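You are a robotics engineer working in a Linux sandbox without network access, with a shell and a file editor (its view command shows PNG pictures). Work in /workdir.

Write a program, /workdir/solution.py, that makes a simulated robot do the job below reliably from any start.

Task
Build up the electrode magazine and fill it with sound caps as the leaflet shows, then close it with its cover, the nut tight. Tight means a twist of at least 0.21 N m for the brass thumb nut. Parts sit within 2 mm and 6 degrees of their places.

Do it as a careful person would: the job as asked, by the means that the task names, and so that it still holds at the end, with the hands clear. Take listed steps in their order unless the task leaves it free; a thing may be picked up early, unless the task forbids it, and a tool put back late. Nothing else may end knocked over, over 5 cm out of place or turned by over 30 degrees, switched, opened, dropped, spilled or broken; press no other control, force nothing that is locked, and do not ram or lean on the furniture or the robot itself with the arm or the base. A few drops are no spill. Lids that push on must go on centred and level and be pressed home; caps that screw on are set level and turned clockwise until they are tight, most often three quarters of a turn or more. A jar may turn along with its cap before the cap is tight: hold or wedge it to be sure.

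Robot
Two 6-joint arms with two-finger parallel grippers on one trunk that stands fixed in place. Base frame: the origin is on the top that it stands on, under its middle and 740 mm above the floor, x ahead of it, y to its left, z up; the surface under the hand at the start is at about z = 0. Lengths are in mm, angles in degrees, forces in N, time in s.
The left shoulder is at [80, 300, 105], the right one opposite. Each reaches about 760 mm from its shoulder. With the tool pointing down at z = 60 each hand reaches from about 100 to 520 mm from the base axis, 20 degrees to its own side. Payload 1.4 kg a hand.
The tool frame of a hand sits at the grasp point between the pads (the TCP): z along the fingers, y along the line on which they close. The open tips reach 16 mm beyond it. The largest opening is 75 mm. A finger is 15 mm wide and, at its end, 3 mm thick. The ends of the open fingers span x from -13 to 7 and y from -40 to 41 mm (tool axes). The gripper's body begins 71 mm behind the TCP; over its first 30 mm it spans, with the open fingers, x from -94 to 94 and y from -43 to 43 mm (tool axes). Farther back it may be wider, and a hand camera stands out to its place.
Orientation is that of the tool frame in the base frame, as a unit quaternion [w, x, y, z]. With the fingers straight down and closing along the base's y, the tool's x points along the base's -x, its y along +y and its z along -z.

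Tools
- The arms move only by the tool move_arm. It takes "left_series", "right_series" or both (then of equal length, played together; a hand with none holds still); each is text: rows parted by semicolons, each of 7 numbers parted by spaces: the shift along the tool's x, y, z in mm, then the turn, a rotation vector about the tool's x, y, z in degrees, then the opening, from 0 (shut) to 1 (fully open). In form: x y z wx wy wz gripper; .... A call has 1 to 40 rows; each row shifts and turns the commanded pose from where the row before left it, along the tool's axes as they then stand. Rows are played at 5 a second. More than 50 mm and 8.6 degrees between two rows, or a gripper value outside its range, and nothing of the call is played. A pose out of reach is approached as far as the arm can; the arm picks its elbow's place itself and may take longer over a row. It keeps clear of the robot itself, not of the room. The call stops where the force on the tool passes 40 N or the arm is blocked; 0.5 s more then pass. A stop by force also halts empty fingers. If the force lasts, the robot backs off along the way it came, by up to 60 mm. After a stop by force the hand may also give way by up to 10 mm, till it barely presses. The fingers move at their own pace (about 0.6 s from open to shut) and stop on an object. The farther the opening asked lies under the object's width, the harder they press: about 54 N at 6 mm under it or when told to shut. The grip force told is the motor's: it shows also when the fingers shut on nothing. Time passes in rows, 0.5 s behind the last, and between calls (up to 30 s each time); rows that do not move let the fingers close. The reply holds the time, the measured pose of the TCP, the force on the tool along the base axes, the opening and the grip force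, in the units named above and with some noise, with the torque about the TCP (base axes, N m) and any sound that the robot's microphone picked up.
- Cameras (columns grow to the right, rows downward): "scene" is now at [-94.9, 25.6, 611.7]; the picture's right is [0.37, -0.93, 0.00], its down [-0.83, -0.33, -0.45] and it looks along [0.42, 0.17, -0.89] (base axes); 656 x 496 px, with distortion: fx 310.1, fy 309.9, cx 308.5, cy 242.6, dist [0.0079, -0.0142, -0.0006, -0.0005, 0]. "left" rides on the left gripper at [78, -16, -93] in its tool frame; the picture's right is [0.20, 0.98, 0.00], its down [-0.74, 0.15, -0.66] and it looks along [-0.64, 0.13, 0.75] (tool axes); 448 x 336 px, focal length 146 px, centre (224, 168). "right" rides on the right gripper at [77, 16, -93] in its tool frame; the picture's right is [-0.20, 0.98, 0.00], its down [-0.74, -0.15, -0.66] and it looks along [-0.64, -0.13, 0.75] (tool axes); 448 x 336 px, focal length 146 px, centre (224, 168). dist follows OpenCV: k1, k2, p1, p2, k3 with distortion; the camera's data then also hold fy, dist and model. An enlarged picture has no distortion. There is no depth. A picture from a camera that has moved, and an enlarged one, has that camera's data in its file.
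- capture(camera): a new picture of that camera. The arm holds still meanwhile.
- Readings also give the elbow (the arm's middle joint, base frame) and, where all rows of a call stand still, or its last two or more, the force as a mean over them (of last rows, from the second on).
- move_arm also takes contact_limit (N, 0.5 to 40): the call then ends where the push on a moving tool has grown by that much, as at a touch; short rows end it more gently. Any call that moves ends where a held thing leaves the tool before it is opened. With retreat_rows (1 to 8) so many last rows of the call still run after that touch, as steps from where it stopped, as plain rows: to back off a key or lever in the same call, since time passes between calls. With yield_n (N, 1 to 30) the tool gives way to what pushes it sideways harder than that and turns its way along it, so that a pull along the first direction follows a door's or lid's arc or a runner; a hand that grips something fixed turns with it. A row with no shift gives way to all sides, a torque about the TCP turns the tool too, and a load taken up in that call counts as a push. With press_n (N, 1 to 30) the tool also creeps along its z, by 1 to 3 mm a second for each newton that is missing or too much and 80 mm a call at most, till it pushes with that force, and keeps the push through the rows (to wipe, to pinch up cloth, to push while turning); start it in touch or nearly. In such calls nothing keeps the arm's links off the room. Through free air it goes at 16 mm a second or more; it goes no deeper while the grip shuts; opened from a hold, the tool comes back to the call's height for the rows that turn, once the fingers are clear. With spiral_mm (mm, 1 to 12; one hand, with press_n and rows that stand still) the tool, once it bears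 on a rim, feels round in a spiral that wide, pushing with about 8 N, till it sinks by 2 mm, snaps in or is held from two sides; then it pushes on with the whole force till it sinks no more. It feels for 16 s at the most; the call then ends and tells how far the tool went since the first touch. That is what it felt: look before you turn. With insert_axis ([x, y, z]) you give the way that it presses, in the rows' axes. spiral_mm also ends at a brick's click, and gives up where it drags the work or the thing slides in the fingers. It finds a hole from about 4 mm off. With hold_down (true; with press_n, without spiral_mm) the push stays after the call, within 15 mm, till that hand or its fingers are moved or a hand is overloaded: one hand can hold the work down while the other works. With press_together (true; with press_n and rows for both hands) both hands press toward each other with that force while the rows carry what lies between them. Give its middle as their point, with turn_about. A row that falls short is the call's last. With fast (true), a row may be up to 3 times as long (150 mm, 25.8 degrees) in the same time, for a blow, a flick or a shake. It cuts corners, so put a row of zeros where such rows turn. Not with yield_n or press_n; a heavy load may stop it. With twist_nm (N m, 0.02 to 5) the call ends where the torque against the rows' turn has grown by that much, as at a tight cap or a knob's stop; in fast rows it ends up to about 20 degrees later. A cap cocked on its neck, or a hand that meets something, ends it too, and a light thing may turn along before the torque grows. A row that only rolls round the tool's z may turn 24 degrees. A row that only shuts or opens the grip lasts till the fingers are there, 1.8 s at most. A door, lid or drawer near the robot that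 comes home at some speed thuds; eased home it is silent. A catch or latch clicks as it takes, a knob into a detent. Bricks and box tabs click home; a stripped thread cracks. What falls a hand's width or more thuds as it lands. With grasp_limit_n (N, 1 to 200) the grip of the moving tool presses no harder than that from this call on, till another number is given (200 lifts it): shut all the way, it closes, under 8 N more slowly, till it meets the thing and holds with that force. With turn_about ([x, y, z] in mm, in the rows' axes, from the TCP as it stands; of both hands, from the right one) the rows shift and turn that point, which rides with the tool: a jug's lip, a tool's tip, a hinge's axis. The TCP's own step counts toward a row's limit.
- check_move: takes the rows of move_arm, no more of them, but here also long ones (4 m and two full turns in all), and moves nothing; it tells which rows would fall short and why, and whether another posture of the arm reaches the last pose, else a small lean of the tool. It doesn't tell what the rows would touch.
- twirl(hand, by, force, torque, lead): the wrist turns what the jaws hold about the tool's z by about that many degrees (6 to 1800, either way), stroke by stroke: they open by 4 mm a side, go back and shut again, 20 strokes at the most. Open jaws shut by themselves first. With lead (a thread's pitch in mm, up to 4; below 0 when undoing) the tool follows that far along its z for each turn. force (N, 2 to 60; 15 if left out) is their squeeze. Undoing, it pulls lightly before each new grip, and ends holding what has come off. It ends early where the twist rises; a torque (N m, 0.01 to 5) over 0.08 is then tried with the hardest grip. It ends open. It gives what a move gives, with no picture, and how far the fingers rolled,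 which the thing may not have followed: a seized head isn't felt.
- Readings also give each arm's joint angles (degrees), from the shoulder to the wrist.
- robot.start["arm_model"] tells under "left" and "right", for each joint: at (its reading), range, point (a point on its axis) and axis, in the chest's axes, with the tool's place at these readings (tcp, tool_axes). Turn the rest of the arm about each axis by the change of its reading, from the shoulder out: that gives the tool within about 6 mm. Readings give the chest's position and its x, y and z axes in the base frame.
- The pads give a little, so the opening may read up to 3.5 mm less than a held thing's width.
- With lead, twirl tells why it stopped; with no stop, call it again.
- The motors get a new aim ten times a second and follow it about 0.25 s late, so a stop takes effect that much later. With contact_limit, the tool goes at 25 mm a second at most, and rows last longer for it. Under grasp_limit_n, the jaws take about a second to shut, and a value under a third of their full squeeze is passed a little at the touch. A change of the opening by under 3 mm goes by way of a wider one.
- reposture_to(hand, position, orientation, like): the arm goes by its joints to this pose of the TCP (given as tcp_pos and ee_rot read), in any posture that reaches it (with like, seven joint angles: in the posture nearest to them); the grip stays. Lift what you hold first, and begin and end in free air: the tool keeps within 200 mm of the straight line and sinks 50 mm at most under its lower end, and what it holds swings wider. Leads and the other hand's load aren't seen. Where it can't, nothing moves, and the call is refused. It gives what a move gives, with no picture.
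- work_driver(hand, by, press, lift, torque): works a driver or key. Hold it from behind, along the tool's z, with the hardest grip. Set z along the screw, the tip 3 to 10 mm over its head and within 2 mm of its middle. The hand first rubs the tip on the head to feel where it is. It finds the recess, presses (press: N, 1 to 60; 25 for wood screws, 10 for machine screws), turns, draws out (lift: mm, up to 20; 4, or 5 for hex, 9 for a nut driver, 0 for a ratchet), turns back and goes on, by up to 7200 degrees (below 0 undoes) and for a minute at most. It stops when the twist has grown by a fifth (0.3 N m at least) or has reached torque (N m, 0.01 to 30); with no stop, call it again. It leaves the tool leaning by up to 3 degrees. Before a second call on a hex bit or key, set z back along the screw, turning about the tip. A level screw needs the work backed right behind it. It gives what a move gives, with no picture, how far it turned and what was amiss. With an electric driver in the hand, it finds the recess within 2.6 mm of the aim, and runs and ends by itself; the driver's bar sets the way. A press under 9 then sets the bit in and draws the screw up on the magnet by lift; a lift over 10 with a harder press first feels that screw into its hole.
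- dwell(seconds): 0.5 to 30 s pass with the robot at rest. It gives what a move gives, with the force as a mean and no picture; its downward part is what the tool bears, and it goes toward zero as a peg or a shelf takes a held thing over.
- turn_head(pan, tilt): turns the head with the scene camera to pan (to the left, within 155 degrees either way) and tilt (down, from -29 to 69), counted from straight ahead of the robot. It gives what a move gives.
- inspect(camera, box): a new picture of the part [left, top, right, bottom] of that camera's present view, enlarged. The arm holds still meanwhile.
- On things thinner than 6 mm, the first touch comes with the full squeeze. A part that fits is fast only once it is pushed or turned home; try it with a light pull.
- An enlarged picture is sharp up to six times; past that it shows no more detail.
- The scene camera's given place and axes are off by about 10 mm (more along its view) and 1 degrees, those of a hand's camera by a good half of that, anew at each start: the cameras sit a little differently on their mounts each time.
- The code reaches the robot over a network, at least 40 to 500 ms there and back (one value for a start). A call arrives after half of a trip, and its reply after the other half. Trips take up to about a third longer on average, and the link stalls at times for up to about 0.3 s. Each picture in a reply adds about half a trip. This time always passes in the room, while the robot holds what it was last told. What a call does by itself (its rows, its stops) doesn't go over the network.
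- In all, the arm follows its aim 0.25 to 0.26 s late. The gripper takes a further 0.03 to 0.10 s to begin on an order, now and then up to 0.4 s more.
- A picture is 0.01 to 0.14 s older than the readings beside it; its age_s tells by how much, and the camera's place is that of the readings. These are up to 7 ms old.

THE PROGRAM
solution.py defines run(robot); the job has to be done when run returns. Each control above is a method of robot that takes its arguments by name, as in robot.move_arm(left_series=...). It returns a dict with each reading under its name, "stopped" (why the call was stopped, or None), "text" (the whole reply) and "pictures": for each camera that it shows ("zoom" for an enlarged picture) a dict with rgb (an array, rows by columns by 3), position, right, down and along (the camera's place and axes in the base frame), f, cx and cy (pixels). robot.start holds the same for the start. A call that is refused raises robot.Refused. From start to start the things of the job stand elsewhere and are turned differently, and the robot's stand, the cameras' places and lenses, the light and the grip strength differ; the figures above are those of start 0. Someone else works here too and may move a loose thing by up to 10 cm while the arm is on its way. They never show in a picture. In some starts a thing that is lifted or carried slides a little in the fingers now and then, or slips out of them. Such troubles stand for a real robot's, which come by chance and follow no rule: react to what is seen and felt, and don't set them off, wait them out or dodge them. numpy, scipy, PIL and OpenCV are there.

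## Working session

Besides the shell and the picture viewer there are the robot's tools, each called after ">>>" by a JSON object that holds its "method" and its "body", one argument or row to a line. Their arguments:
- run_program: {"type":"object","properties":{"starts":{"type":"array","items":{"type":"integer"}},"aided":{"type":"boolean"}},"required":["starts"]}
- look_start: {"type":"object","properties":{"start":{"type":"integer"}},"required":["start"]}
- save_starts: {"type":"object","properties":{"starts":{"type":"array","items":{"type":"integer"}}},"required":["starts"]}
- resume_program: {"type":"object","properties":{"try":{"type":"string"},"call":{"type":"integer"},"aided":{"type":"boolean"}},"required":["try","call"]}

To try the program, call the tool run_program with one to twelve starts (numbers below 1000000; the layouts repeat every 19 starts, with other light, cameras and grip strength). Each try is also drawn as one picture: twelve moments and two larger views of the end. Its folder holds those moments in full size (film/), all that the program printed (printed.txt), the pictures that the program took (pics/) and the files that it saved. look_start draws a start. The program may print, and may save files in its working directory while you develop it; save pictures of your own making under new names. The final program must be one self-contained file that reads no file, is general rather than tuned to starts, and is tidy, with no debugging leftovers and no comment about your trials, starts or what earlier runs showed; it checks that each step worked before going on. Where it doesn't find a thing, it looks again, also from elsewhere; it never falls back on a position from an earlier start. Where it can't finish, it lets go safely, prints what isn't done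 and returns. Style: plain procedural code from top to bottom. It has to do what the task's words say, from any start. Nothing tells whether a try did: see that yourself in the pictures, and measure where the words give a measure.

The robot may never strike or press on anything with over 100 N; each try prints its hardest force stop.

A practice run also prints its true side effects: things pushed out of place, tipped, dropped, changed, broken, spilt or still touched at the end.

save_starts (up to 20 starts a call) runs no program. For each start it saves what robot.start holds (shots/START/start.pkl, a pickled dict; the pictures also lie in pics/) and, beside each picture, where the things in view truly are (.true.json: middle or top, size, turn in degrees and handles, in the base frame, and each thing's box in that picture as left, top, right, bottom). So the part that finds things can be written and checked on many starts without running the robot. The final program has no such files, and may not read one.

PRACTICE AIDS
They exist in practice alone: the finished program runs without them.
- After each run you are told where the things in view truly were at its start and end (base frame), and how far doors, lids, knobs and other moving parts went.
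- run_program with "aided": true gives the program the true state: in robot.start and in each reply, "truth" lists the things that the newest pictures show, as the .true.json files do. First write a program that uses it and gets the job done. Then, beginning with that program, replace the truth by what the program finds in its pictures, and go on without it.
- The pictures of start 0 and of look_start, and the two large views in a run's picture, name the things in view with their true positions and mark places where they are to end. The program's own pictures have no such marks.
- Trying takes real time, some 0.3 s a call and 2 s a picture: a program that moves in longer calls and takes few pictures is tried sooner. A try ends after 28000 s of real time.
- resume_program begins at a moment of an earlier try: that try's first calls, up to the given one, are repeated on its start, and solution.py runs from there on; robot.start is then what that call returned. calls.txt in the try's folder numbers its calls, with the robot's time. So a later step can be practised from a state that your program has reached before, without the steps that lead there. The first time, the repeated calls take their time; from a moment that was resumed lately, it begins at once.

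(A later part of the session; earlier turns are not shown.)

>>> {"method": "run_program", "body": {
  "starts": [1,3,4,7,8,9,10,12,14,15,16,17],
  "aided": true
}}

```text
start 1: the program ran to its end; ended at 1870 s after 1148 calls; force stops 0; side effects: cm nut is still touched; picture: runs/031_start1/film.png
truly, at the start (base frame, mm): black cap carrier middle [241.0, 49.0, 13.0], turned -177.0 degrees; red end stop middle [394.0, -143.0, 11.0], turned -99.0 degrees; domed copper cap middle [117.0, -147.0, 11.0], turned 77.0 degrees; domed copper cap middle [474.0, -221.0, 11.0], turned -20.0 degrees; pointed silver cap middle [207.0, -603.0, 12.0], turned 123.0 degrees; domed copper cap middle [344.0, -595.0, 11.0], turned -139.0 degrees; pointed silver cap middle [299.0, -588.0, 12.0], turned -36.0 degrees; domed copper cap middle [436.0, -306.0, 11.0], turned -40.0 degrees; domed copper cap middle [425.0, -208.0, 11.0], turned 25.0 degrees; pointed silver cap middle [184.0, -303.0, 8.0], turned -168.0 degrees; domed copper cap middle [413.0, -258.0, 11.0], turned 64.0 degrees; clear magazine cover middle [317.0, 264.0, 8.0], turned 127.0 degrees; brass thumb nut middle [150.0, -258.0, 9.0], turned -6.0 degrees; burnt welding cap middle [299.0, -353.0, 14.0], turned -90.0 degrees; blue cap tray middle [275.0, -425.0, 5.0], turned -90.0 degrees; burnt welding cap middle [251.0, -449.0, 14.0], turned -90.0 degrees
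truly, at the end (base frame, mm): black cap carrier middle [265.0, -190.0, 37.0], turned -90.0 degrees; red end stop middle [207.0, -190.0, 35.0], turned -90.0 degrees; domed copper cap middle [302.0, -234.0, 35.0], turned 46.0 degrees; domed copper cap middle [240.0, -243.0, 35.0], turned -33.0 degrees; pointed silver cap middle [320.0, -174.0, 36.0], turned 166.0 degrees; domed copper cap middle [216.0, -221.0, 35.0], turned -98.0 degrees; pointed silver cap middle [320.0, -207.0, 36.0], turned 39.0 degrees; pointed silver cap middle [273.0, -248.0, 36.0], turned 27.0 degrees; domed copper cap middle [216.0, -159.0, 35.0], turned 3.0 degrees; domed copper cap middle [303.0, -147.0, 35.0], turned 37.0 degrees; pointed silver cap middle [240.0, -138.0, 36.0], turned -71.0 degrees; domed copper cap middle [273.0, -133.0, 35.0], turned 99.0 degrees; clear magazine cover middle [265.0, -190.0, 57.0], turned 123.0 degrees; brass thumb nut middle [265.0, -190.0, 74.0], turned -80.0 degrees; burnt welding cap middle [300.0, -353.0, 14.0], turned -90.0 degrees; blue cap tray middle [275.0, -425.0, 5.0], turned -90.0 degrees

start 3: the program ran to its end; ended at 1187 s after 837 calls; force stops 0; side effects: none; picture: runs/031_start3/film.png
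truly, at the start (base frame, mm): black cap carrier middle [228.0, 52.0, 13.0], turned -48.0 degrees; red end stop middle [118.0, -160.0, 11.0], turned 106.0 degrees; domed copper cap middle [64.0, -123.0, 11.0], turned -147.0 degrees; domed copper cap middle [412.0, -266.0, 11.0], turned 1.0 degrees; pointed silver cap middle [305.0, -526.0, 16.0], turned 3.0 degrees; domed copper cap middle [211.0, -400.0, 15.0], turned -163.0 degrees; pointed silver cap middle [191.0, -442.0, 16.0], turned -100.0 degrees; pointed silver cap middle [418.0, -188.0, 12.0], turned -141.0 degrees; domed copper cap middle [426.0, -327.0, 11.0], turned 87.0 degrees; domed copper cap middle [223.0, -586.0, 11.0], turned -2.0 degrees; pointed silver cap middle [463.0, -513.0, 12.0], turned 127.0 degrees; domed copper cap middle [165.0, -303.0, 11.0], turned 0.0 degrees; clear magazine cover middle [339.0, 268.0, 8.0], turned 160.0 degrees; brass thumb nut middle [474.0, -241.0, 9.0], turned -148.0 degrees; burnt welding cap middle [255.0, -465.0, 14.0], turned -89.0 degrees; blue cap tray middle [279.0, -441.0, 5.0], turned -89.0 degrees
truly, at the end (base frame, mm): black cap carrier middle [264.0, -190.0, 37.0], turned -90.0 degrees; red end stop middle [207.0, -190.0, 35.0], turned 93.0 degrees; domed copper cap middle [216.0, -159.0, 35.0], turned -161.0 degrees; domed copper cap middle [303.0, -147.0, 35.0], turned 116.0 degrees; pointed silver cap middle [240.0, -138.0, 36.0], turned 140.0 degrees; domed copper cap middle [274.0, -133.0, 35.0], turned -154.0 degrees; pointed silver cap middle [321.0, -174.0, 36.0], turned -72.0 degrees; pointed silver cap middle [320.0, -207.0, 36.0], turned -142.0 degrees; domed copper cap middle [302.0, -234.0, 35.0], turned 85.0 degrees; domed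 copper cap middle [216.0, -221.0, 35.0], turned 41.0 degrees; pointed silver cap middle [272.0, -248.0, 36.0], turned 170.0 degrees; domed copper cap middle [240.0, -243.0, 35.0], turned -100.0 degrees; clear magazine cover middle [265.0, -190.0, 57.0], turned 141.0 degrees; brass thumb nut middle [265.0, -190.0, 74.0], turned -139.0 degrees

start 4: the program ran to its end; ended at 2086 s after 1331 calls; force stops 0; side effects: cm nut is still touched; picture: runs/031_start4/film.png
truly, at the start (base frame, mm): black cap carrier middle [154.0, -177.0, 13.0], turned -53.0 degrees; red end stop middle [543.0, -406.0, 15.0], turned 6.0 degrees; domed copper cap middle [768.0, -151.0, 11.0], turned -89.0 degrees; domed copper cap middle [512.0, -109.0, 11.0], turned -30.0 degrees; pointed silver cap middle [652.0, -79.0, 12.0], turned 70.0 degrees; domed copper cap middle [546.0, -301.0, 15.0], turned -41.0 degrees; pointed silver cap middle [680.0, -453.0, 12.0], turned -17.0 degrees; pointed silver cap middle [527.0, -483.0, 12.0], turned 65.0 degrees; domed copper cap middle [235.0, -273.0, 11.0], turned -167.0 degrees; domed copper cap middle [277.0, -210.0, 11.0], turned 57.0 degrees; pointed silver cap middle [280.0, -264.0, 12.0], turned 85.0 degrees; domed copper cap middle [325.0, -322.0, 11.0], turned 98.0 degrees; clear magazine cover middle [271.0, 182.0, 8.0], turned 140.0 degrees; brass thumb nut middle [547.0, -29.0, 9.0], turned 165.0 degrees; vacuum flask middle [375.0, 530.0, 127.0], turned -45.0 degrees; leaflet middle [654.0, 219.0, 133.0], turned -45.0 degrees
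truly, at the end (base frame, mm): black cap carrier middle [392.0, -159.0, 37.0], turned -45.0 degrees; red end stop middle [351.0, -200.0, 35.0], turned 27.0 degrees; domed copper cap middle [774.0, -97.0, 11.0], turned -78.0 degrees; domed copper cap middle [357.0, -113.0, 35.0], turned -52.0 degrees; pointed silver cap middle [442.0, -131.0, 36.0], turned 85.0 degrees; domed copper cap middle [387.0, -101.0, 35.0], turned -20.0 degrees; pointed silver cap middle [420.0, -108.0, 36.0], turned -69.0 degrees; pointed silver cap middle [439.0, -193.0, 36.0], turned 102.0 degrees; domed copper cap middle [450.0, -163.0, 35.0], turned -128.0 degrees; domed copper cap middle [380.0, -216.0, 35.0], turned 32.0 degrees; pointed silver cap middle [337.0, -139.0, 36.0], turned 106.0 degrees; domed copper cap middle [413.0, -213.0, 35.0], turned 121.0 degrees; clear magazine cover middle [392.0, -159.0, 57.0], turned 104.0 degrees; brass thumb nut middle [392.0, -159.0, 80.0], turned 139.0 degrees; white spatter guard middle [-297.0, 424.0, 8.0], turned -45.0 degrees; blue cap tray middle [566.0, -318.0, 5.0], turned -45.0 degrees

start 7: the program ran to its end; ended at 1641 s after 1434 calls; force stops 0; side effects: cm nut is still touched; picture: runs/031_start7/film.png
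truly, at the start (base frame, mm): black cap carrier middle [113.0, 148.0, 13.0], turned -132.0 degrees; red end stop middle [555.0, -108.0, 11.0], turned 39.0 degrees; domed copper cap middle [266.0, -342.0, 11.0], turned -19.0 degrees; domed copper cap middle [498.0, -92.0, 11.0], turned 132.0 degrees; pointed silver cap middle [646.0, -167.0, 12.0], turned -129.0 degrees; domed copper cap middle [707.0, -422.0, 11.0], turned -85.0 degrees; pointed silver cap middle [457.0, -266.0, 12.0], turned 30.0 degrees; pointed silver cap middle [287.0, -65.0, 12.0], turned -29.0 degrees; domed copper cap middle [231.0, -148.0, 11.0], turned 153.0 degrees; domed copper cap middle [536.0, -382.0, 15.0], turned 49.0 degrees; pointed silver cap middle [623.0, -349.0, 16.0], turned -13.0 degrees; domed copper cap middle [363.0, -300.0, 11.0], turned 100.0 degrees; clear magazine cover middle [360.0, 109.0, 8.0], turned 4.0 degrees; brass thumb nut middle [520.0, -5.0, 9.0], turned -154.0 degrees; burnt welding cap middle [532.0, -250.0, 14.0], turned -45.0 degrees; blue cap tray middle [566.0, -318.0, 5.0], turned -45.0 degrees
truly, at the end (base frame, mm): black cap carrier middle [392.0, -159.0, 37.0], turned -45.0 degrees; red end stop middle [351.0, -200.0, 35.0], turned 42.0 degrees; domed copper cap middle [380.0, -216.0, 35.0], turned 7.0 degrees; domed copper cap middle [358.0, -113.0, 35.0], turned 148.0 degrees; pointed silver cap middle [338.0, -139.0, 36.0], turned 2.0 degrees; domed copper cap middle [336.0, -172.0, 35.0], turned 1.0 degrees; pointed silver cap middle [457.0, -266.0, 12.0], turned 30.0 degrees; pointed silver cap middle [420.0, -109.0, 36.0], turned -45.0 degrees; domed copper cap middle [413.0, -214.0, 35.0], turned 157.0 degrees; domed copper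 cap middle [450.0, -164.0, 35.0], turned 33.0 degrees; pointed silver cap middle [438.0, -194.0, 36.0], turned 6.0 degrees; domed copper cap middle [388.0, -101.0, 35.0], turned 89.0 degrees; clear magazine cover middle [393.0, -159.0, 57.0], turned -35.0 degrees; brass thumb nut middle [392.0, -159.0, 75.0], turned 123.0 degrees; burnt welding cap middle [532.0, -250.0, 14.0], turned -45.0 degrees; white spatter guard middle [-297.0, 424.0, 8.0], turned -45.0 degrees

start 8: the program ran to its end; ended at 1594 s after 1032 calls; force stops 0; side effects: none; picture: runs/031_start8/film.png
truly, at the start (base frame, mm): black cap carrier middle [195.0, 8.0, 13.0], turned 4.0 degrees; red end stop middle [439.0, -196.0, 11.0], turned -4.0 degrees; domed copper cap middle [474.0, -193.0, 11.0], turned 94.0 degrees; pointed silver cap middle [396.0, -452.0, 16.0], turned -118.0 degrees; domed copper cap middle [499.0, -248.0, 11.0], turned 114.0 degrees; pointed silver cap middle [159.0, -558.0, 12.0], turned -112.0 degrees; pointed silver cap middle [314.0, -117.0, 12.0], turned 62.0 degrees; domed copper cap middle [155.0, -453.0, 11.0], turned 80.0 degrees; domed copper cap middle [210.0, -277.0, 11.0], turned -121.0 degrees; pointed silver cap middle [458.0, -362.0, 8.0], turned -54.0 degrees; domed copper cap middle [363.0, -556.0, 15.0], turned -130.0 degrees; clear magazine cover middle [452.0, 173.0, 8.0], turned -18.0 degrees; brass thumb nut middle [507.0, -107.0, 9.0], turned -65.0 degrees; burnt welding cap middle [356.0, -416.0, 14.0], turned -86.0 degrees; blue cap tray middle [337.0, -489.0, 5.0], turned -86.0 degrees; burnt welding cap middle [314.0, -515.0, 14.0], turned -86.0 degrees
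truly, at the end (base frame, mm): black cap carrier middle [314.0, -240.0, 37.0], turned -90.0 degrees; red end stop middle [257.0, -240.0, 35.0], turned 5.0 degrees; domed copper cap middle [266.0, -208.0, 35.0], turned -53.0 degrees; domed copper cap middle [352.0, -284.0, 35.0], turned 75.0 degrees; pointed silver cap middle [370.0, -224.0, 36.0], turned -50.0 degrees; domed copper cap middle [290.0, -293.0, 35.0], turned 97.0 degrees; pointed silver cap middle [291.0, -187.0, 36.0], turned -116.0 degrees; pointed silver cap middle [323.0, -298.0, 36.0], turned -34.0 degrees; domed copper cap middle [266.0, -271.0, 35.0], turned 155.0 degrees; domed copper cap middle [323.0, -183.0, 35.0], turned -68.0 degrees; pointed silver cap middle [370.0, -257.0, 36.0], turned 128.0 degrees; domed copper cap middle [353.0, -197.0, 35.0], turned -120.0 degrees; clear magazine cover middle [315.0, -240.0, 57.0], turned -115.0 degrees; brass thumb nut middle [315.0, -240.0, 74.0], turned -84.0 degrees

start 9: the program ran to its end; ended at 1270 s after 974 calls; force stops 0; side effects: none; picture: runs/031_start9/film.png
truly, at the start (base frame, mm): black cap carrier middle [536.0, 278.0, 13.0], turned -123.0 degrees; red end stop middle [136.0, 178.0, 11.0], turned -98.0 degrees; domed copper cap middle [183.0, 195.0, 11.0], turned -169.0 degrees; domed copper cap middle [544.0, 113.0, 11.0], turned -130.0 degrees; pointed silver cap middle [167.0, -98.0, 16.0], turned -172.0 degrees; domed copper cap middle [464.0, -43.0, 11.0], turned -155.0 degrees; pointed silver cap middle [123.0, -141.0, 12.0], turned -96.0 degrees; pointed silver cap middle [99.0, 131.0, 12.0], turned 58.0 degrees; domed copper cap middle [392.0, -63.0, 11.0], turned -90.0 degrees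; domed copper cap middle [219.0, 237.0, 11.0], turned -39.0 degrees; pointed silver cap middle [339.0, -126.0, 12.0], turned 20.0 degrees; domed copper cap middle [260.0, 91.0, 8.0], turned -32.0 degrees; clear magazine cover middle [754.0, 378.0, 8.0], turned -136.0 degrees; brass thumb nut middle [418.0, 21.0, 9.0], turned 126.0 degrees; hand brush middle [297.0, -524.0, 39.0], turned -57.0 degrees; blue cap tray middle [212.0, -35.0, 5.0], turned -135.0 degrees
truly, at the end (base frame, mm): black cap carrier middle [371.0, 138.0, 37.0], turned -135.0 degrees; red end stop middle [136.0, 178.0, 11.0], turned -98.0 degrees; domed copper cap middle [314.0, 150.0, 35.0], turned 127.0 degrees; domed copper cap middle [429.0, 143.0, 35.0], turned -141.0 degrees; pointed silver cap middle [400.0, 88.0, 36.0], turned -76.0 degrees; domed copper cap middle [417.0, 173.0, 35.0], turned -132.0 degrees; pointed silver cap middle [391.0, 193.0, 36.0], turned -1.0 degrees; pointed silver cap middle [337.0, 92.0, 36.0], turned 60.0 degrees; domed copper cap middle [368.0, 80.0, 35.0], turned -72.0 degrees; domed copper cap middle [359.0, 195.0, 35.0], turned -64.0 degrees; pointed silver cap middle [423.0, 111.0, 36.0], turned 36.0 degrees; domed copper cap middle [317.0, 118.0, 35.0], turned -168.0 degrees; clear magazine cover middle [371.0, 138.0, 57.0], turned -116.0 degrees; brass thumb nut middle [371.0, 138.0, 74.0], turned -85.0 degrees

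start 10: the program ran to its end; ended at 945 s after 708 calls; force stops 0; side effects: none; picture: runs/031_start10/film.png
truly, at the start (base frame, mm): black cap carrier middle [357.0, 370.0, 13.0], turned 37.0 degrees; red end stop middle [378.0, 5.0, 11.0], turned 167.0 degrees; domed copper cap middle [72.0, -151.0, 11.0], turned -85.0 degrees; domed copper cap middle [438.0, 43.0, 11.0], turned 116.0 degrees; pointed silver cap middle [232.0, 259.0, 12.0], turned -140.0 degrees; domed copper cap middle [204.0, -129.0, 15.0], turned 172.0 degrees; pointed silver cap middle [296.0, 277.0, 12.0], turned 94.0 degrees; pointed silver cap middle [332.0, 27.0, 12.0], turned 15.0 degrees; domed copper cap middle [554.0, 99.0, 11.0], turned -92.0 degrees; domed copper cap middle [401.0, -120.0, 11.0], turned -8.0 degrees; pointed silver cap middle [192.0, 42.0, 16.0], turned 130.0 degrees; domed copper cap middle [484.0, 71.0, 11.0], turned -91.0 degrees; clear magazine cover middle [745.0, 452.0, 8.0], turned 20.0 degrees; brass thumb nut middle [495.0, 234.0, 9.0], turned -174.0 degrees; hand brush middle [297.0, -524.0, 39.0], turned -57.0 degrees; burnt welding cap middle [280.0, -2.0, 14.0], turned -135.0 degrees
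truly, at the end (base frame, mm): black cap carrier middle [371.0, 138.0, 37.0], turned -135.0 degrees; red end stop middle [330.0, 179.0, 35.0], turned -157.0 degrees; domed copper cap middle [429.0, 141.0, 35.0], turned -10.0 degrees; domed copper cap middle [314.0, 150.0, 35.0], turned 131.0 degrees; pointed silver cap middle [392.0, 192.0, 36.0], turned 158.0 degrees; domed copper cap middle [418.0, 172.0, 35.0], turned -89.0 degrees; pointed silver cap middle [337.0, 91.0, 36.0], turned 71.0 degrees; pointed silver cap middle [422.0, 110.0, 36.0], turned -48.0 degrees; domed copper cap middle [367.0, 80.0, 35.0], turned -103.0 degrees; domed copper cap middle [359.0, 194.0, 35.0], turned 24.0 degrees; pointed silver cap middle [399.0, 86.0, 36.0], turned 172.0 degrees; domed copper cap middle [317.0, 117.0, 35.0], turned -102.0 degrees; clear magazine cover middle [371.0, 138.0, 57.0], turned 17.0 degrees; brass thumb nut middle [553.0, 210.0, 9.0], turned -48.0 degrees
Not done: the nut is not tight.

start 12: the program ran to its end; ended at 1342 s after 1042 calls; force stops 1, the hardest at 40 N; side effects: none; picture: runs/031_start12/film.png
truly, at the start (base frame, mm): black cap carrier middle [604.0, 200.0, 13.0], turned -20.0 degrees; red end stop middle [497.0, 72.0, 11.0], turned 117.0 degrees; domed copper cap middle [467.0, 69.0, 8.0], turned -138.0 degrees; domed copper cap middle [311.0, -212.0, 11.0], turned -32.0 degrees; pointed silver cap middle [-19.0, -78.0, 12.0], turned -76.0 degrees; domed copper cap middle [178.0, 250.0, 11.0], turned -142.0 degrees; pointed silver cap middle [252.0, -53.0, 16.0], turned -66.0 degrees; pointed silver cap middle [511.0, -25.0, 12.0], turned -3.0 degrees; domed copper cap middle [235.0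, 215.0, 11.0], turned 124.0 degrees; domed copper cap middle [182.0, 156.0, 11.0], turned -133.0 degrees; pointed silver cap middle [407.0, -73.0, 12.0], turned -97.0 degrees; domed copper cap middle [238.0, -164.0, 15.0], turned 146.0 degrees; clear magazine cover middle [711.0, 391.0, 8.0], turned 129.0 degrees; brass thumb nut middle [264.0, 255.0, 9.0], turned 9.0 degrees; hand brush middle [297.0, -524.0, 39.0], turned -57.0 degrees; burnt welding cap middle [302.0, -2.0, 14.0], turned -135.0 degrees
truly, at the end (base frame, mm): black cap carrier middle [371.0, 138.0, 37.0], turned -135.0 degrees; red end stop middle [330.0, 179.0, 35.0], turned 84.0 degrees; domed copper cap middle [359.0, 194.0, 35.0], turned -5.0 degrees; domed copper cap middle [429.0, 141.0, 35.0], turned 3.0 degrees; pointed silver cap middle [422.0, 110.0, 36.0], turned -107.0 degrees; domed copper cap middle [314.0, 150.0, 35.0], turned 114.0 degrees; pointed silver cap middle [336.0, 92.0, 36.0], turned -49.0 degrees; pointed silver cap middle [392.0, 192.0, 36.0], turned 28.0 degrees; domed copper cap middle [366.0, 80.0, 35.0], turned 51.0 degrees; domed copper cap middle [316.0, 118.0, 35.0], turned -132.0 degrees; pointed silver cap middle [398.0, 87.0, 36.0], turned -70.0 degrees; domed copper cap middle [418.0, 172.0, 35.0], turned -137.0 degrees; clear magazine cover middle [371.0, 138.0, 57.0], turned 44.0 degrees; brass thumb nut middle [371.0, 138.0, 74.0], turned 72.0 degrees

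start 14: the program ran to its end; ended at 1717 s after 1463 calls; force stops 0; side effects: cm nut is still touched; picture: runs/031_start14/film.png
truly, at the start (base frame, mm): black cap carrier middle [377.0, 326.0, 13.0], turned 53.0 degrees; red end stop middle [315.0, -133.0, 11.0], turned -12.0 degrees; domed copper cap middle [172.0, -169.0, 15.0], turned -143.0 degrees; domed copper cap middle [309.0, -207.0, 11.0], turned 154.0 degrees; pointed silver cap middle [142.0, 104.0, 12.0], turned 170.0 degrees; domed copper cap middle [285.0, -258.0, 11.0], turned 4.0 degrees; pointed silver cap middle [461.0, 178.0, 12.0], turned 75.0 degrees; pointed silver cap middle [239.0, 27.0, 12.0], turned -139.0 degrees; domed copper cap middle [267.0, -195.0, 11.0], turned 153.0 degrees; domed copper cap middle [12.0, -146.0, 11.0], turned -142.0 degrees; pointed silver cap middle [502.0, 94.0, 12.0], turned 32.0 degrees; domed copper cap middle [153.0, -13.0, 15.0], turned -58.0 degrees; clear magazine cover middle [672.0, 332.0, 8.0], turned -2.0 degrees; brass thumb nut middle [365.0, -45.0, 9.0], turned 11.0 degrees; blue cap tray middle [177.0, -71.0, 5.0], turned -135.0 degrees; burnt welding cap middle [245.0, -37.0, 14.0], turned -135.0 degrees
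truly, at the end (base frame, mm): black cap carrier middle [336.0, 103.0, 37.0], turned -135.0 degrees; red end stop middle [295.0, 143.0, 35.0], turned 10.0 degrees; domed copper cap middle [282.0, 82.0, 35.0], turned -81.0 degrees; domed copper cap middle [394.0, 108.0, 35.0], turned -170.0 degrees; pointed silver cap middle [387.0, 75.0, 36.0], turned -177.0 degrees; domed copper cap middle [332.0, 45.0, 35.0], turned 66.0 degrees; pointed silver cap middle [461.0, 178.0, 12.0], turned 75.0 degrees; pointed silver cap middle [301.0, 56.0, 36.0], turned -44.0 degrees; domed copper cap middle [382.0, 138.0, 35.0], turned -178.0 degrees; domed copper cap middle [323.0, 159.0, 35.0], turned -157.0 degrees; pointed silver cap middle [502.0, 95.0, 12.0], turned 33.0 degrees; domed copper cap middle [279.0, 115.0, 35.0], turned -28.0 degrees; clear magazine cover middle [336.0, 102.0, 57.0], turned -49.0 degrees; brass thumb nut middle [336.0, 103.0, 79.0], turned -58.0 degrees; blue cap tray middle [499.0, 159.0, 24.0], turned -79.0 degrees; burnt welding cap middle [557.0, 264.0, 18.0], turned -47.0 degrees

start 15: the program ran to its end; ended at 1399 s after 878 calls; force stops 0; side effects: none; picture: runs/031_start15/film.png
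truly, at the start (base frame, mm): black cap carrier middle [380.0, 367.0, 13.0], turned 94.0 degrees; red end stop middle [147.0, -144.0, 15.0], turned 107.0 degrees; domed copper cap middle [218.0, -115.0, 15.0], turned 94.0 degrees; domed copper cap middle [209.0, 178.0, 11.0], turned -141.0 degrees; pointed silver cap middle [262.0, 254.0, 12.0], turned 141.0 degrees; domed copper cap middle [368.0, -53.0, 11.0], turned 130.0 degrees; pointed silver cap middle [336.0, -98.0, 8.0], turned -143.0 degrees; pointed silver cap middle [293.0, -153.0, 12.0], turned 138.0 degrees; domed copper cap middle [433.0, -92.0, 11.0], turned -112.0 degrees; domed copper cap middle [414.0, -6.0, 11.0], turned 163.0 degrees; pointed silver cap middle [243.0, -218.0, 12.0], turned -15.0 degrees; domed copper cap middle [292.0, -17.0, 11.0], turned -18.0 degrees; clear magazine cover middle [717.0, 379.0, 8.0], turned -162.0 degrees; brass thumb nut middle [471.0, 229.0, 9.0], turned -101.0 degrees; burnt welding cap middle [245.0, -37.0, 14.0], turned -135.0 degrees; hand brush middle [262.0, -559.0, 39.0], turned -57.0 degrees
truly, at the end (base frame, mm): black cap carrier middle [336.0, 103.0, 37.0], turned -134.0 degrees; red end stop middle [295.0, 143.0, 35.0], turned -175.0 degrees; domed copper cap middle [279.0, 115.0, 35.0], turned 119.0 degrees; domed copper cap middle [382.0, 138.0, 35.0], turned -142.0 degrees; pointed silver cap middle [302.0, 56.0, 36.0], turned 109.0 degrees; domed copper cap middle [394.0, 107.0, 35.0], turned 151.0 degrees; pointed silver cap middle [356.0, 157.0, 36.0], turned 136.0 degrees; pointed silver cap middle [364.0, 52.0, 36.0], turned 153.0 degrees; domed copper cap middle [323.0, 159.0, 35.0], turned -79.0 degrees; domed copper cap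 middle [333.0, 45.0, 35.0], turned 157.0 degrees; pointed silver cap middle [387.0, 75.0, 36.0], turned -18.0 degrees; domed copper cap middle [282.0, 82.0, 35.0], turned 71.0 degrees; clear magazine cover middle [336.0, 103.0, 57.0], turned -170.0 degrees; brass thumb nut middle [336.0, 103.0, 74.0], turned -150.0 degrees

start 16: the program ran to its end; ended at 1535 s after 1221 calls; force stops 2, the hardest at 40 N; side effects: none; picture: runs/031_start16/film.png
truly, at the start (base frame, mm): black cap carrier middle [146.0, -147.0, 13.0], turned 136.0 degrees; red end stop middle [413.0, -369.0, 11.0], turned -169.0 degrees; domed copper cap middle [567.0, -82.0, 11.0], turned 53.0 degrees; pointed silver cap middle [295.0, -347.0, 12.0], turned -67.0 degrees; domed copper cap middle [486.0, -351.0, 15.0], turned -21.0 degrees; pointed silver cap middle [419.0, -281.0, 12.0], turned 32.0 degrees; pointed silver cap middle [719.0, -181.0, 12.0], turned 1.0 degrees; domed copper cap middle [547.0, -44.0, 11.0], turned -87.0 degrees; domed copper cap middle [478.0, -514.0, 11.0], turned -19.0 degrees; pointed silver cap middle [673.0, -207.0, 12.0], turned -28.0 degrees; domed copper cap middle [525.0, -96.0, 11.0], turned -150.0 degrees; clear magazine cover middle [238.0, 126.0, 8.0], turned -23.0 degrees; brass thumb nut middle [407.0, 7.0, 9.0], turned 56.0 degrees; burnt welding cap middle [532.0, -250.0, 14.0], turned -45.0 degrees; blue cap tray middle [566.0, -318.0, 5.0], turned -45.0 degrees; burnt welding cap middle [566.0, -352.0, 14.0], turned -45.0 degrees
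truly, at the end (base frame, mm): black cap carrier middle [392.0, -159.0, 37.0], turned -45.0 degrees; red end stop middle [351.0, -200.0, 35.0], turned -168.0 degrees; domed copper cap middle [388.0, -102.0, 35.0], turned 146.0 degrees; domed copper cap middle [412.0, -214.0, 35.0], turned 44.0 degrees; pointed silver cap middle [337.0, -139.0, 36.0], turned -11.0 degrees; domed copper cap middle [335.0, -172.0, 35.0], turned -34.0 degrees; pointed silver cap middle [438.0, -194.0, 36.0], turned 95.0 degrees; pointed silver cap middle [443.0, -132.0, 36.0], turned -38.0 degrees; domed copper cap middle [380.0, -216.0, 35.0], turned -160.0 degrees; domed copper cap middle [357.0, -113.0, 35.0], turned 69.0 degrees; pointed silver cap middle [420.0, -108.0, 36.0], turned -71.0 degrees; domed copper cap middle [450.0, -163.0, 35.0], turned -177.0 degrees; clear magazine cover middle [392.0, -159.0, 57.0], turned -60.0 degrees; brass thumb nut middle [392.0, -159.0, 74.0], turned -147.0 degrees; white spatter guard middle [-297.0, 424.0, 8.0], turned -45.0 degrees; leaflet middle [-192.0, 1010.0, 133.0], turned -45.0 degrees

start 17: the program ran to its end; ended at 1329 s after 1049 calls; force stops 0; side effects: none; picture: runs/031_start17/film.png
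truly, at the start (base frame, mm): black cap carrier middle [520.0, 212.0, 13.0], turned -40.0 degrees; red end stop middle [304.0, -187.0, 11.0], turned -74.0 degrees; domed copper cap middle [131.0, 229.0, 11.0], turned 24.0 degrees; domed copper cap middle [199.0, 156.0, 11.0], turned -130.0 degrees; pointed silver cap middle [214.0, -67.0, 16.0], turned 27.0 degrees; domed copper cap middle [410.0, -36.0, 11.0], turned -157.0 degrees; pointed silver cap middle [178.0, 120.0, 12.0], turned -164.0 degrees; pointed silver cap middle [224.0, -129.0, 16.0], turned 136.0 degrees; domed copper cap middle [311.0, -26.0, 8.0], turned 145.0 degrees; domed copper cap middle [382.0, -81.0, 11.0], turned 177.0 degrees; pointed silver cap middle [247.0, -235.0, 12.0], turned 62.0 degrees; domed copper cap middle [136.0, -25.0, 15.0], turned 176.0 degrees; clear magazine cover middle [688.0, 326.0, 8.0], turned 75.0 degrees; brass thumb nut middle [452.0, 9.0, 9.0], turned -35.0 degrees; blue cap tray middle [177.0, -71.0, 5.0], turned -135.0 degrees; burnt welding cap middle [245.0, -37.0, 14.0], turned -135.0 degrees
truly, at the end (base frame, mm): black cap carrier middle [336.0, 103.0, 37.0], turned -136.0 degrees; red end stop middle [295.0, 144.0, 35.0], turned -19.0 degrees; domed copper cap middle [331.0, 45.0, 35.0], turned -102.0 degrees; domed copper cap middle [324.0, 159.0, 35.0], turned -43.0 degrees; pointed silver cap middle [300.0, 57.0, 36.0], turned 89.0 degrees; domed copper cap middle [281.0, 83.0, 35.0], turned -158.0 degrees; pointed silver cap middle [356.0, 157.0, 36.0], turned -157.0 degrees; pointed silver cap middle [386.0, 74.0, 36.0], turned 176.0 degrees; domed copper cap middle [393.0, 106.0, 35.0], turned 38.0 degrees; domed copper cap middle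 [382.0, 137.0, 35.0], turned -164.0 degrees; pointed silver cap middle [363.0, 51.0, 36.0], turned 101.0 degrees; domed copper cap middle [279.0, 115.0, 35.0], turned -135.0 degrees; clear magazine cover middle [335.0, 102.0, 57.0], turned -1.0 degrees; brass thumb nut middle [336.0, 103.0, 74.0], turned -64.0 degrees
```

```bash
cd /workdir && python3 ev.py 031 && ls src && wc -l src/*
```

```text
1 : SURVEY@4 CAR red copx6 lost-sil@381 SURVEY@383 silx2 NOPLAN-sil sil NOPLAN-silx3 SWEEP-sil@546 NOPLAN-silx3 NOTSEEN@602x3 elseFalse@610 moved-sil@612 NOPLAN-silx3 SWEEP-sil@612 NOPLAN-silx5 NOTSEEN@669x3 elseFalse@677 rx2 moved-sil@733x9 r sil cov STOP-nut@863 moved-nut@863 NOLINE@881 thread1FAIL r SURVEY@892 thread1 capped@1148 END n=1148 t=1870.1 wall=2701.02
3 : SURVEY@4 CAR red cop lost-cop@175 SURVEY@176 copx5 silx4 cov thread1 tw0.44 NUT=True END n=837 t=1187.3 wall=1944.94
4 : SURVEY@4 CAR red copx5 lost-cop@300 SURVEY@301 SWEEP-cop@328 NOTSEEN@405x3 elseFalse@413 moved-cop@429 NOPLAN-cop SWEEP-cop@429 NOPLAN-cop NOTSEEN@483x3 elseFalse@491 SURVEY@492 SWEEP-cop@518 NOTSEEN@574x3 elseFalse@582 moved-cop@595 NOPLAN-cop SWEEP-cop@595 NOPLAN-cop NOTSEEN@650x3 elseFalse@658 SURVEY@659 moved-cop@724x4 NOPLAN-cop SWEEP-cop@758 moved-cop@775 NOPLAN-cop SWEEP-cop@775 moved-cop@803x2 NOPLAN-cop SWEEP-cop@815 moved-cop@831 NOPLAN-cop SWEEP-cop@831 moved-cop@851 NOPLAN-cop SWEEP-cop@851 moved-cop@871 NOPLAN-cop SWEEP-cop@871 moved-cop@887 NOPLAN-cop SWEEP-cop@887 moved-cop@907 NOPLAN-cop SWEEP-cop@907 moved-cop@919 NOPLAN-cop SWEEP-cop@919 moved-cop@936 NOPLAN-cop SWEEP-cop@936 lost-cop@956 skip_copper@956 SURVEY@958 sil moved-sil@1066 sil r sil r sil cov r thread1 capped@1331 END n=1331 t=2085.5 wall=2701.96
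7 : SURVEY@4 NOLINE@130 NOPUT-CAR@130 r SURVEY@140 CAR red copx5 r cop sil moved-sil@542 r silx2 NOPLAN-silx2 SWEEP-sil@622 NOPLAN-silx2 NOTSEEN@681x3 elseFalse@689 SURVEY@690 NOPLAN-silx2 SWEEP-sil@749 moved-sil@758 NOPLAN-silx3 SWEEP-sil@758 NOPLAN-silx3 NOTSEEN@805x3 elseFalse@813 SURVEY@814 moved-sil@866 lost-sil@873 NOPLAN-silx2 SWEEP-sil@873 NOPLAN-silx2 NOTSEEN@918x3 elseFalse@926 moved-sil@932 NOPLAN-silx2 SWEEP-sil@932 NOPLAN-silx2 NOTSEEN@974x3 elseFalse@982 moved-sil@988 NOPLAN-silx3 SWEEP-sil@988 NOPLAN-silx3 NOTSEEN@1031x3 elseFalse@1039 SURVEY@1040 NOPLAN-silx3 SWEEP-sil@1099 NOPLAN-silx3 NOTSEEN@1147x3 elseFalse@1155 skip_silver@1155 SURVEY@1156 cov r thread1 capped@1434 END n=1434 t=1640.7 wall=2701.24
8 : SURVEY@4 CAR red copx2 NOPUT-cop@308 r SURVEY@318 copx4 sil moved-sil@516x2 rx2 sil moved-sil@608 silx2 r cov thread1 tw0.39 NUT=True END n=1032 t=1594.2 wall=2508.88
9 : SURVEY@4 CAR SWEEP-red@121 NOTSEEN@190x3 elseFalse@198 SURVEY@199 SWEEP-red@256 elseTrue@303 r copx6 silx4 NOPLAN-cov hookTrue@671 r cov thread1 tw0.43 NUT=True REACH@971 END n=974 t=1269.8 wall=2126.08
10 : SURVEY@4 CAR red copx6 silx4 NOPLAN-cov hookTrue@467 r cov SLIP-nut@535 NOGRIP-nut@535 SURVEY@537 lost-nut@565 SURVEY@566 SWEEP-nut@588 lost-nut@647 SURVEY@649 SWEEP-nut@671 lost-nut@707 skip_nut@707 END n=708 t=944.9 wall=1431.90
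12 : SURVEY@4 CAR red moved-cop@133 r FORCE-cop@178 REACH@187 r lost-cop@196 SURVEY@197 copx6 silx2 r silx2 NOGRIP-cov@656 SLIP-cov@657 SURVEY@657 r NOGRIP-cov@721 SLIP-cov@722 SURVEY@722 cov thread1 tw0.41 NUT=True END n=1042 t=1342.2 wall=2263.74
14 : SURVEY@4 CAR red cop NOPUT-cop@252 r SURVEY@262 copx4 lost-cop@444 SURVEY@446 NOLINE@540 NOPUT-cop@540 r SURVEY@550 cop NOLINE@636 NOPUT-sil@636 r SURVEY@646 sil lost-sil@750 SURVEY@751 NOPLAN-silx2 SWEEP-sil@808 NOPLAN-silx2 NOTSEEN@843x3 elseFalse@851 NOTSEEN@855x3 elseFalse@863 NOTSEEN@867x3 elseFalse@875 sil NOPLAN-silx2 SWEEP-sil@901 NOPLAN-silx2 NOTSEEN@933x3 elseFalse@941 NOTSEEN@945x3 elseFalse@953 SURVEY@954 NOPLAN-silx2 SWEEP-sil@1009 NOPLAN-silx2 NOTSEEN@1043x3 elseFalse@1051 NOTSEEN@1055x3 elseFalse@1063 SURVEY@1064 NOPLAN-silx2 SWEEP-sil@1122 NOPLAN-silx2 NOTSEEN@1160x3 elseFalse@1168 NOTSEEN@1172x3 elseFalse@1180 SURVEY@1181 lost-sil@1247 NOPLAN-sil SWEEP-sil@1247 NOPLAN-sil NOTSEEN@1279x3 elseFalse@1287 NOTSEEN@1291x3 elseFalse@1299 lost-sil@1306 skip_silver@1306 SURVEY@1307 cov thread1 capped@1463 END n=1463 t=1716.7 wall=2700.12
15 : SURVEY@4 CAR red copx5 cop*3@365 sil r silx3 r cov thread2 tw0.41 NUT=True END n=878 t=1398.5 wall=2144.01
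16 : SURVEY@4 CAR red cop NOPUT-cop@264 r SURVEY@274 cop r copx3 moved-cop@470 FORCE-cop@475x2 moved-cop@487 r cop silx2 lost-sil@636 SURVEY@637 moved-sil@709 r sil NOPLAN-silx5 SWEEP-sil@781 NOPLAN-silx5 NOTSEEN@842x3 elseFalse@850 r sil cov thread1 tw0.42 NUT=True END n=1221 t=1534.9 wall=2492.09
17 : SURVEY@4 CAR red lost-cop@124 SURVEY@126 copx5 SWEEP-cop@320 NOTSEEN@408x3 elseFalse@416 r moved-cop@444 rx2 lost-cop@501 SWEEP-cop@501 moved-cop@519 r cop silx4 r cov r thread1 REACH@844x2 tw0.46 NUT=True END n=1049 t=1329.2 wall=2115.79
p1_geometry.py
p2_shapes.py
p3_vision.py
p4_filter.py
p5_motion.py
p6_room.py
p7_survey.py
p8_plan.py
p9_handle.py
pa_nut.py
pz_run.py
  146 src/p1_geometry.py
  135 src/p2_shapes.py
  149 src/p3_vision.py
  182 src/p4_filter.py
  182 src/p5_motion.py
  108 src/p6_room.py
  301 src/p7_survey.py
  213 src/p8_plan.py
  315 src/p9_handle.py
  118 src/pa_nut.py
  128 src/pz_run.py
 1977 total
```

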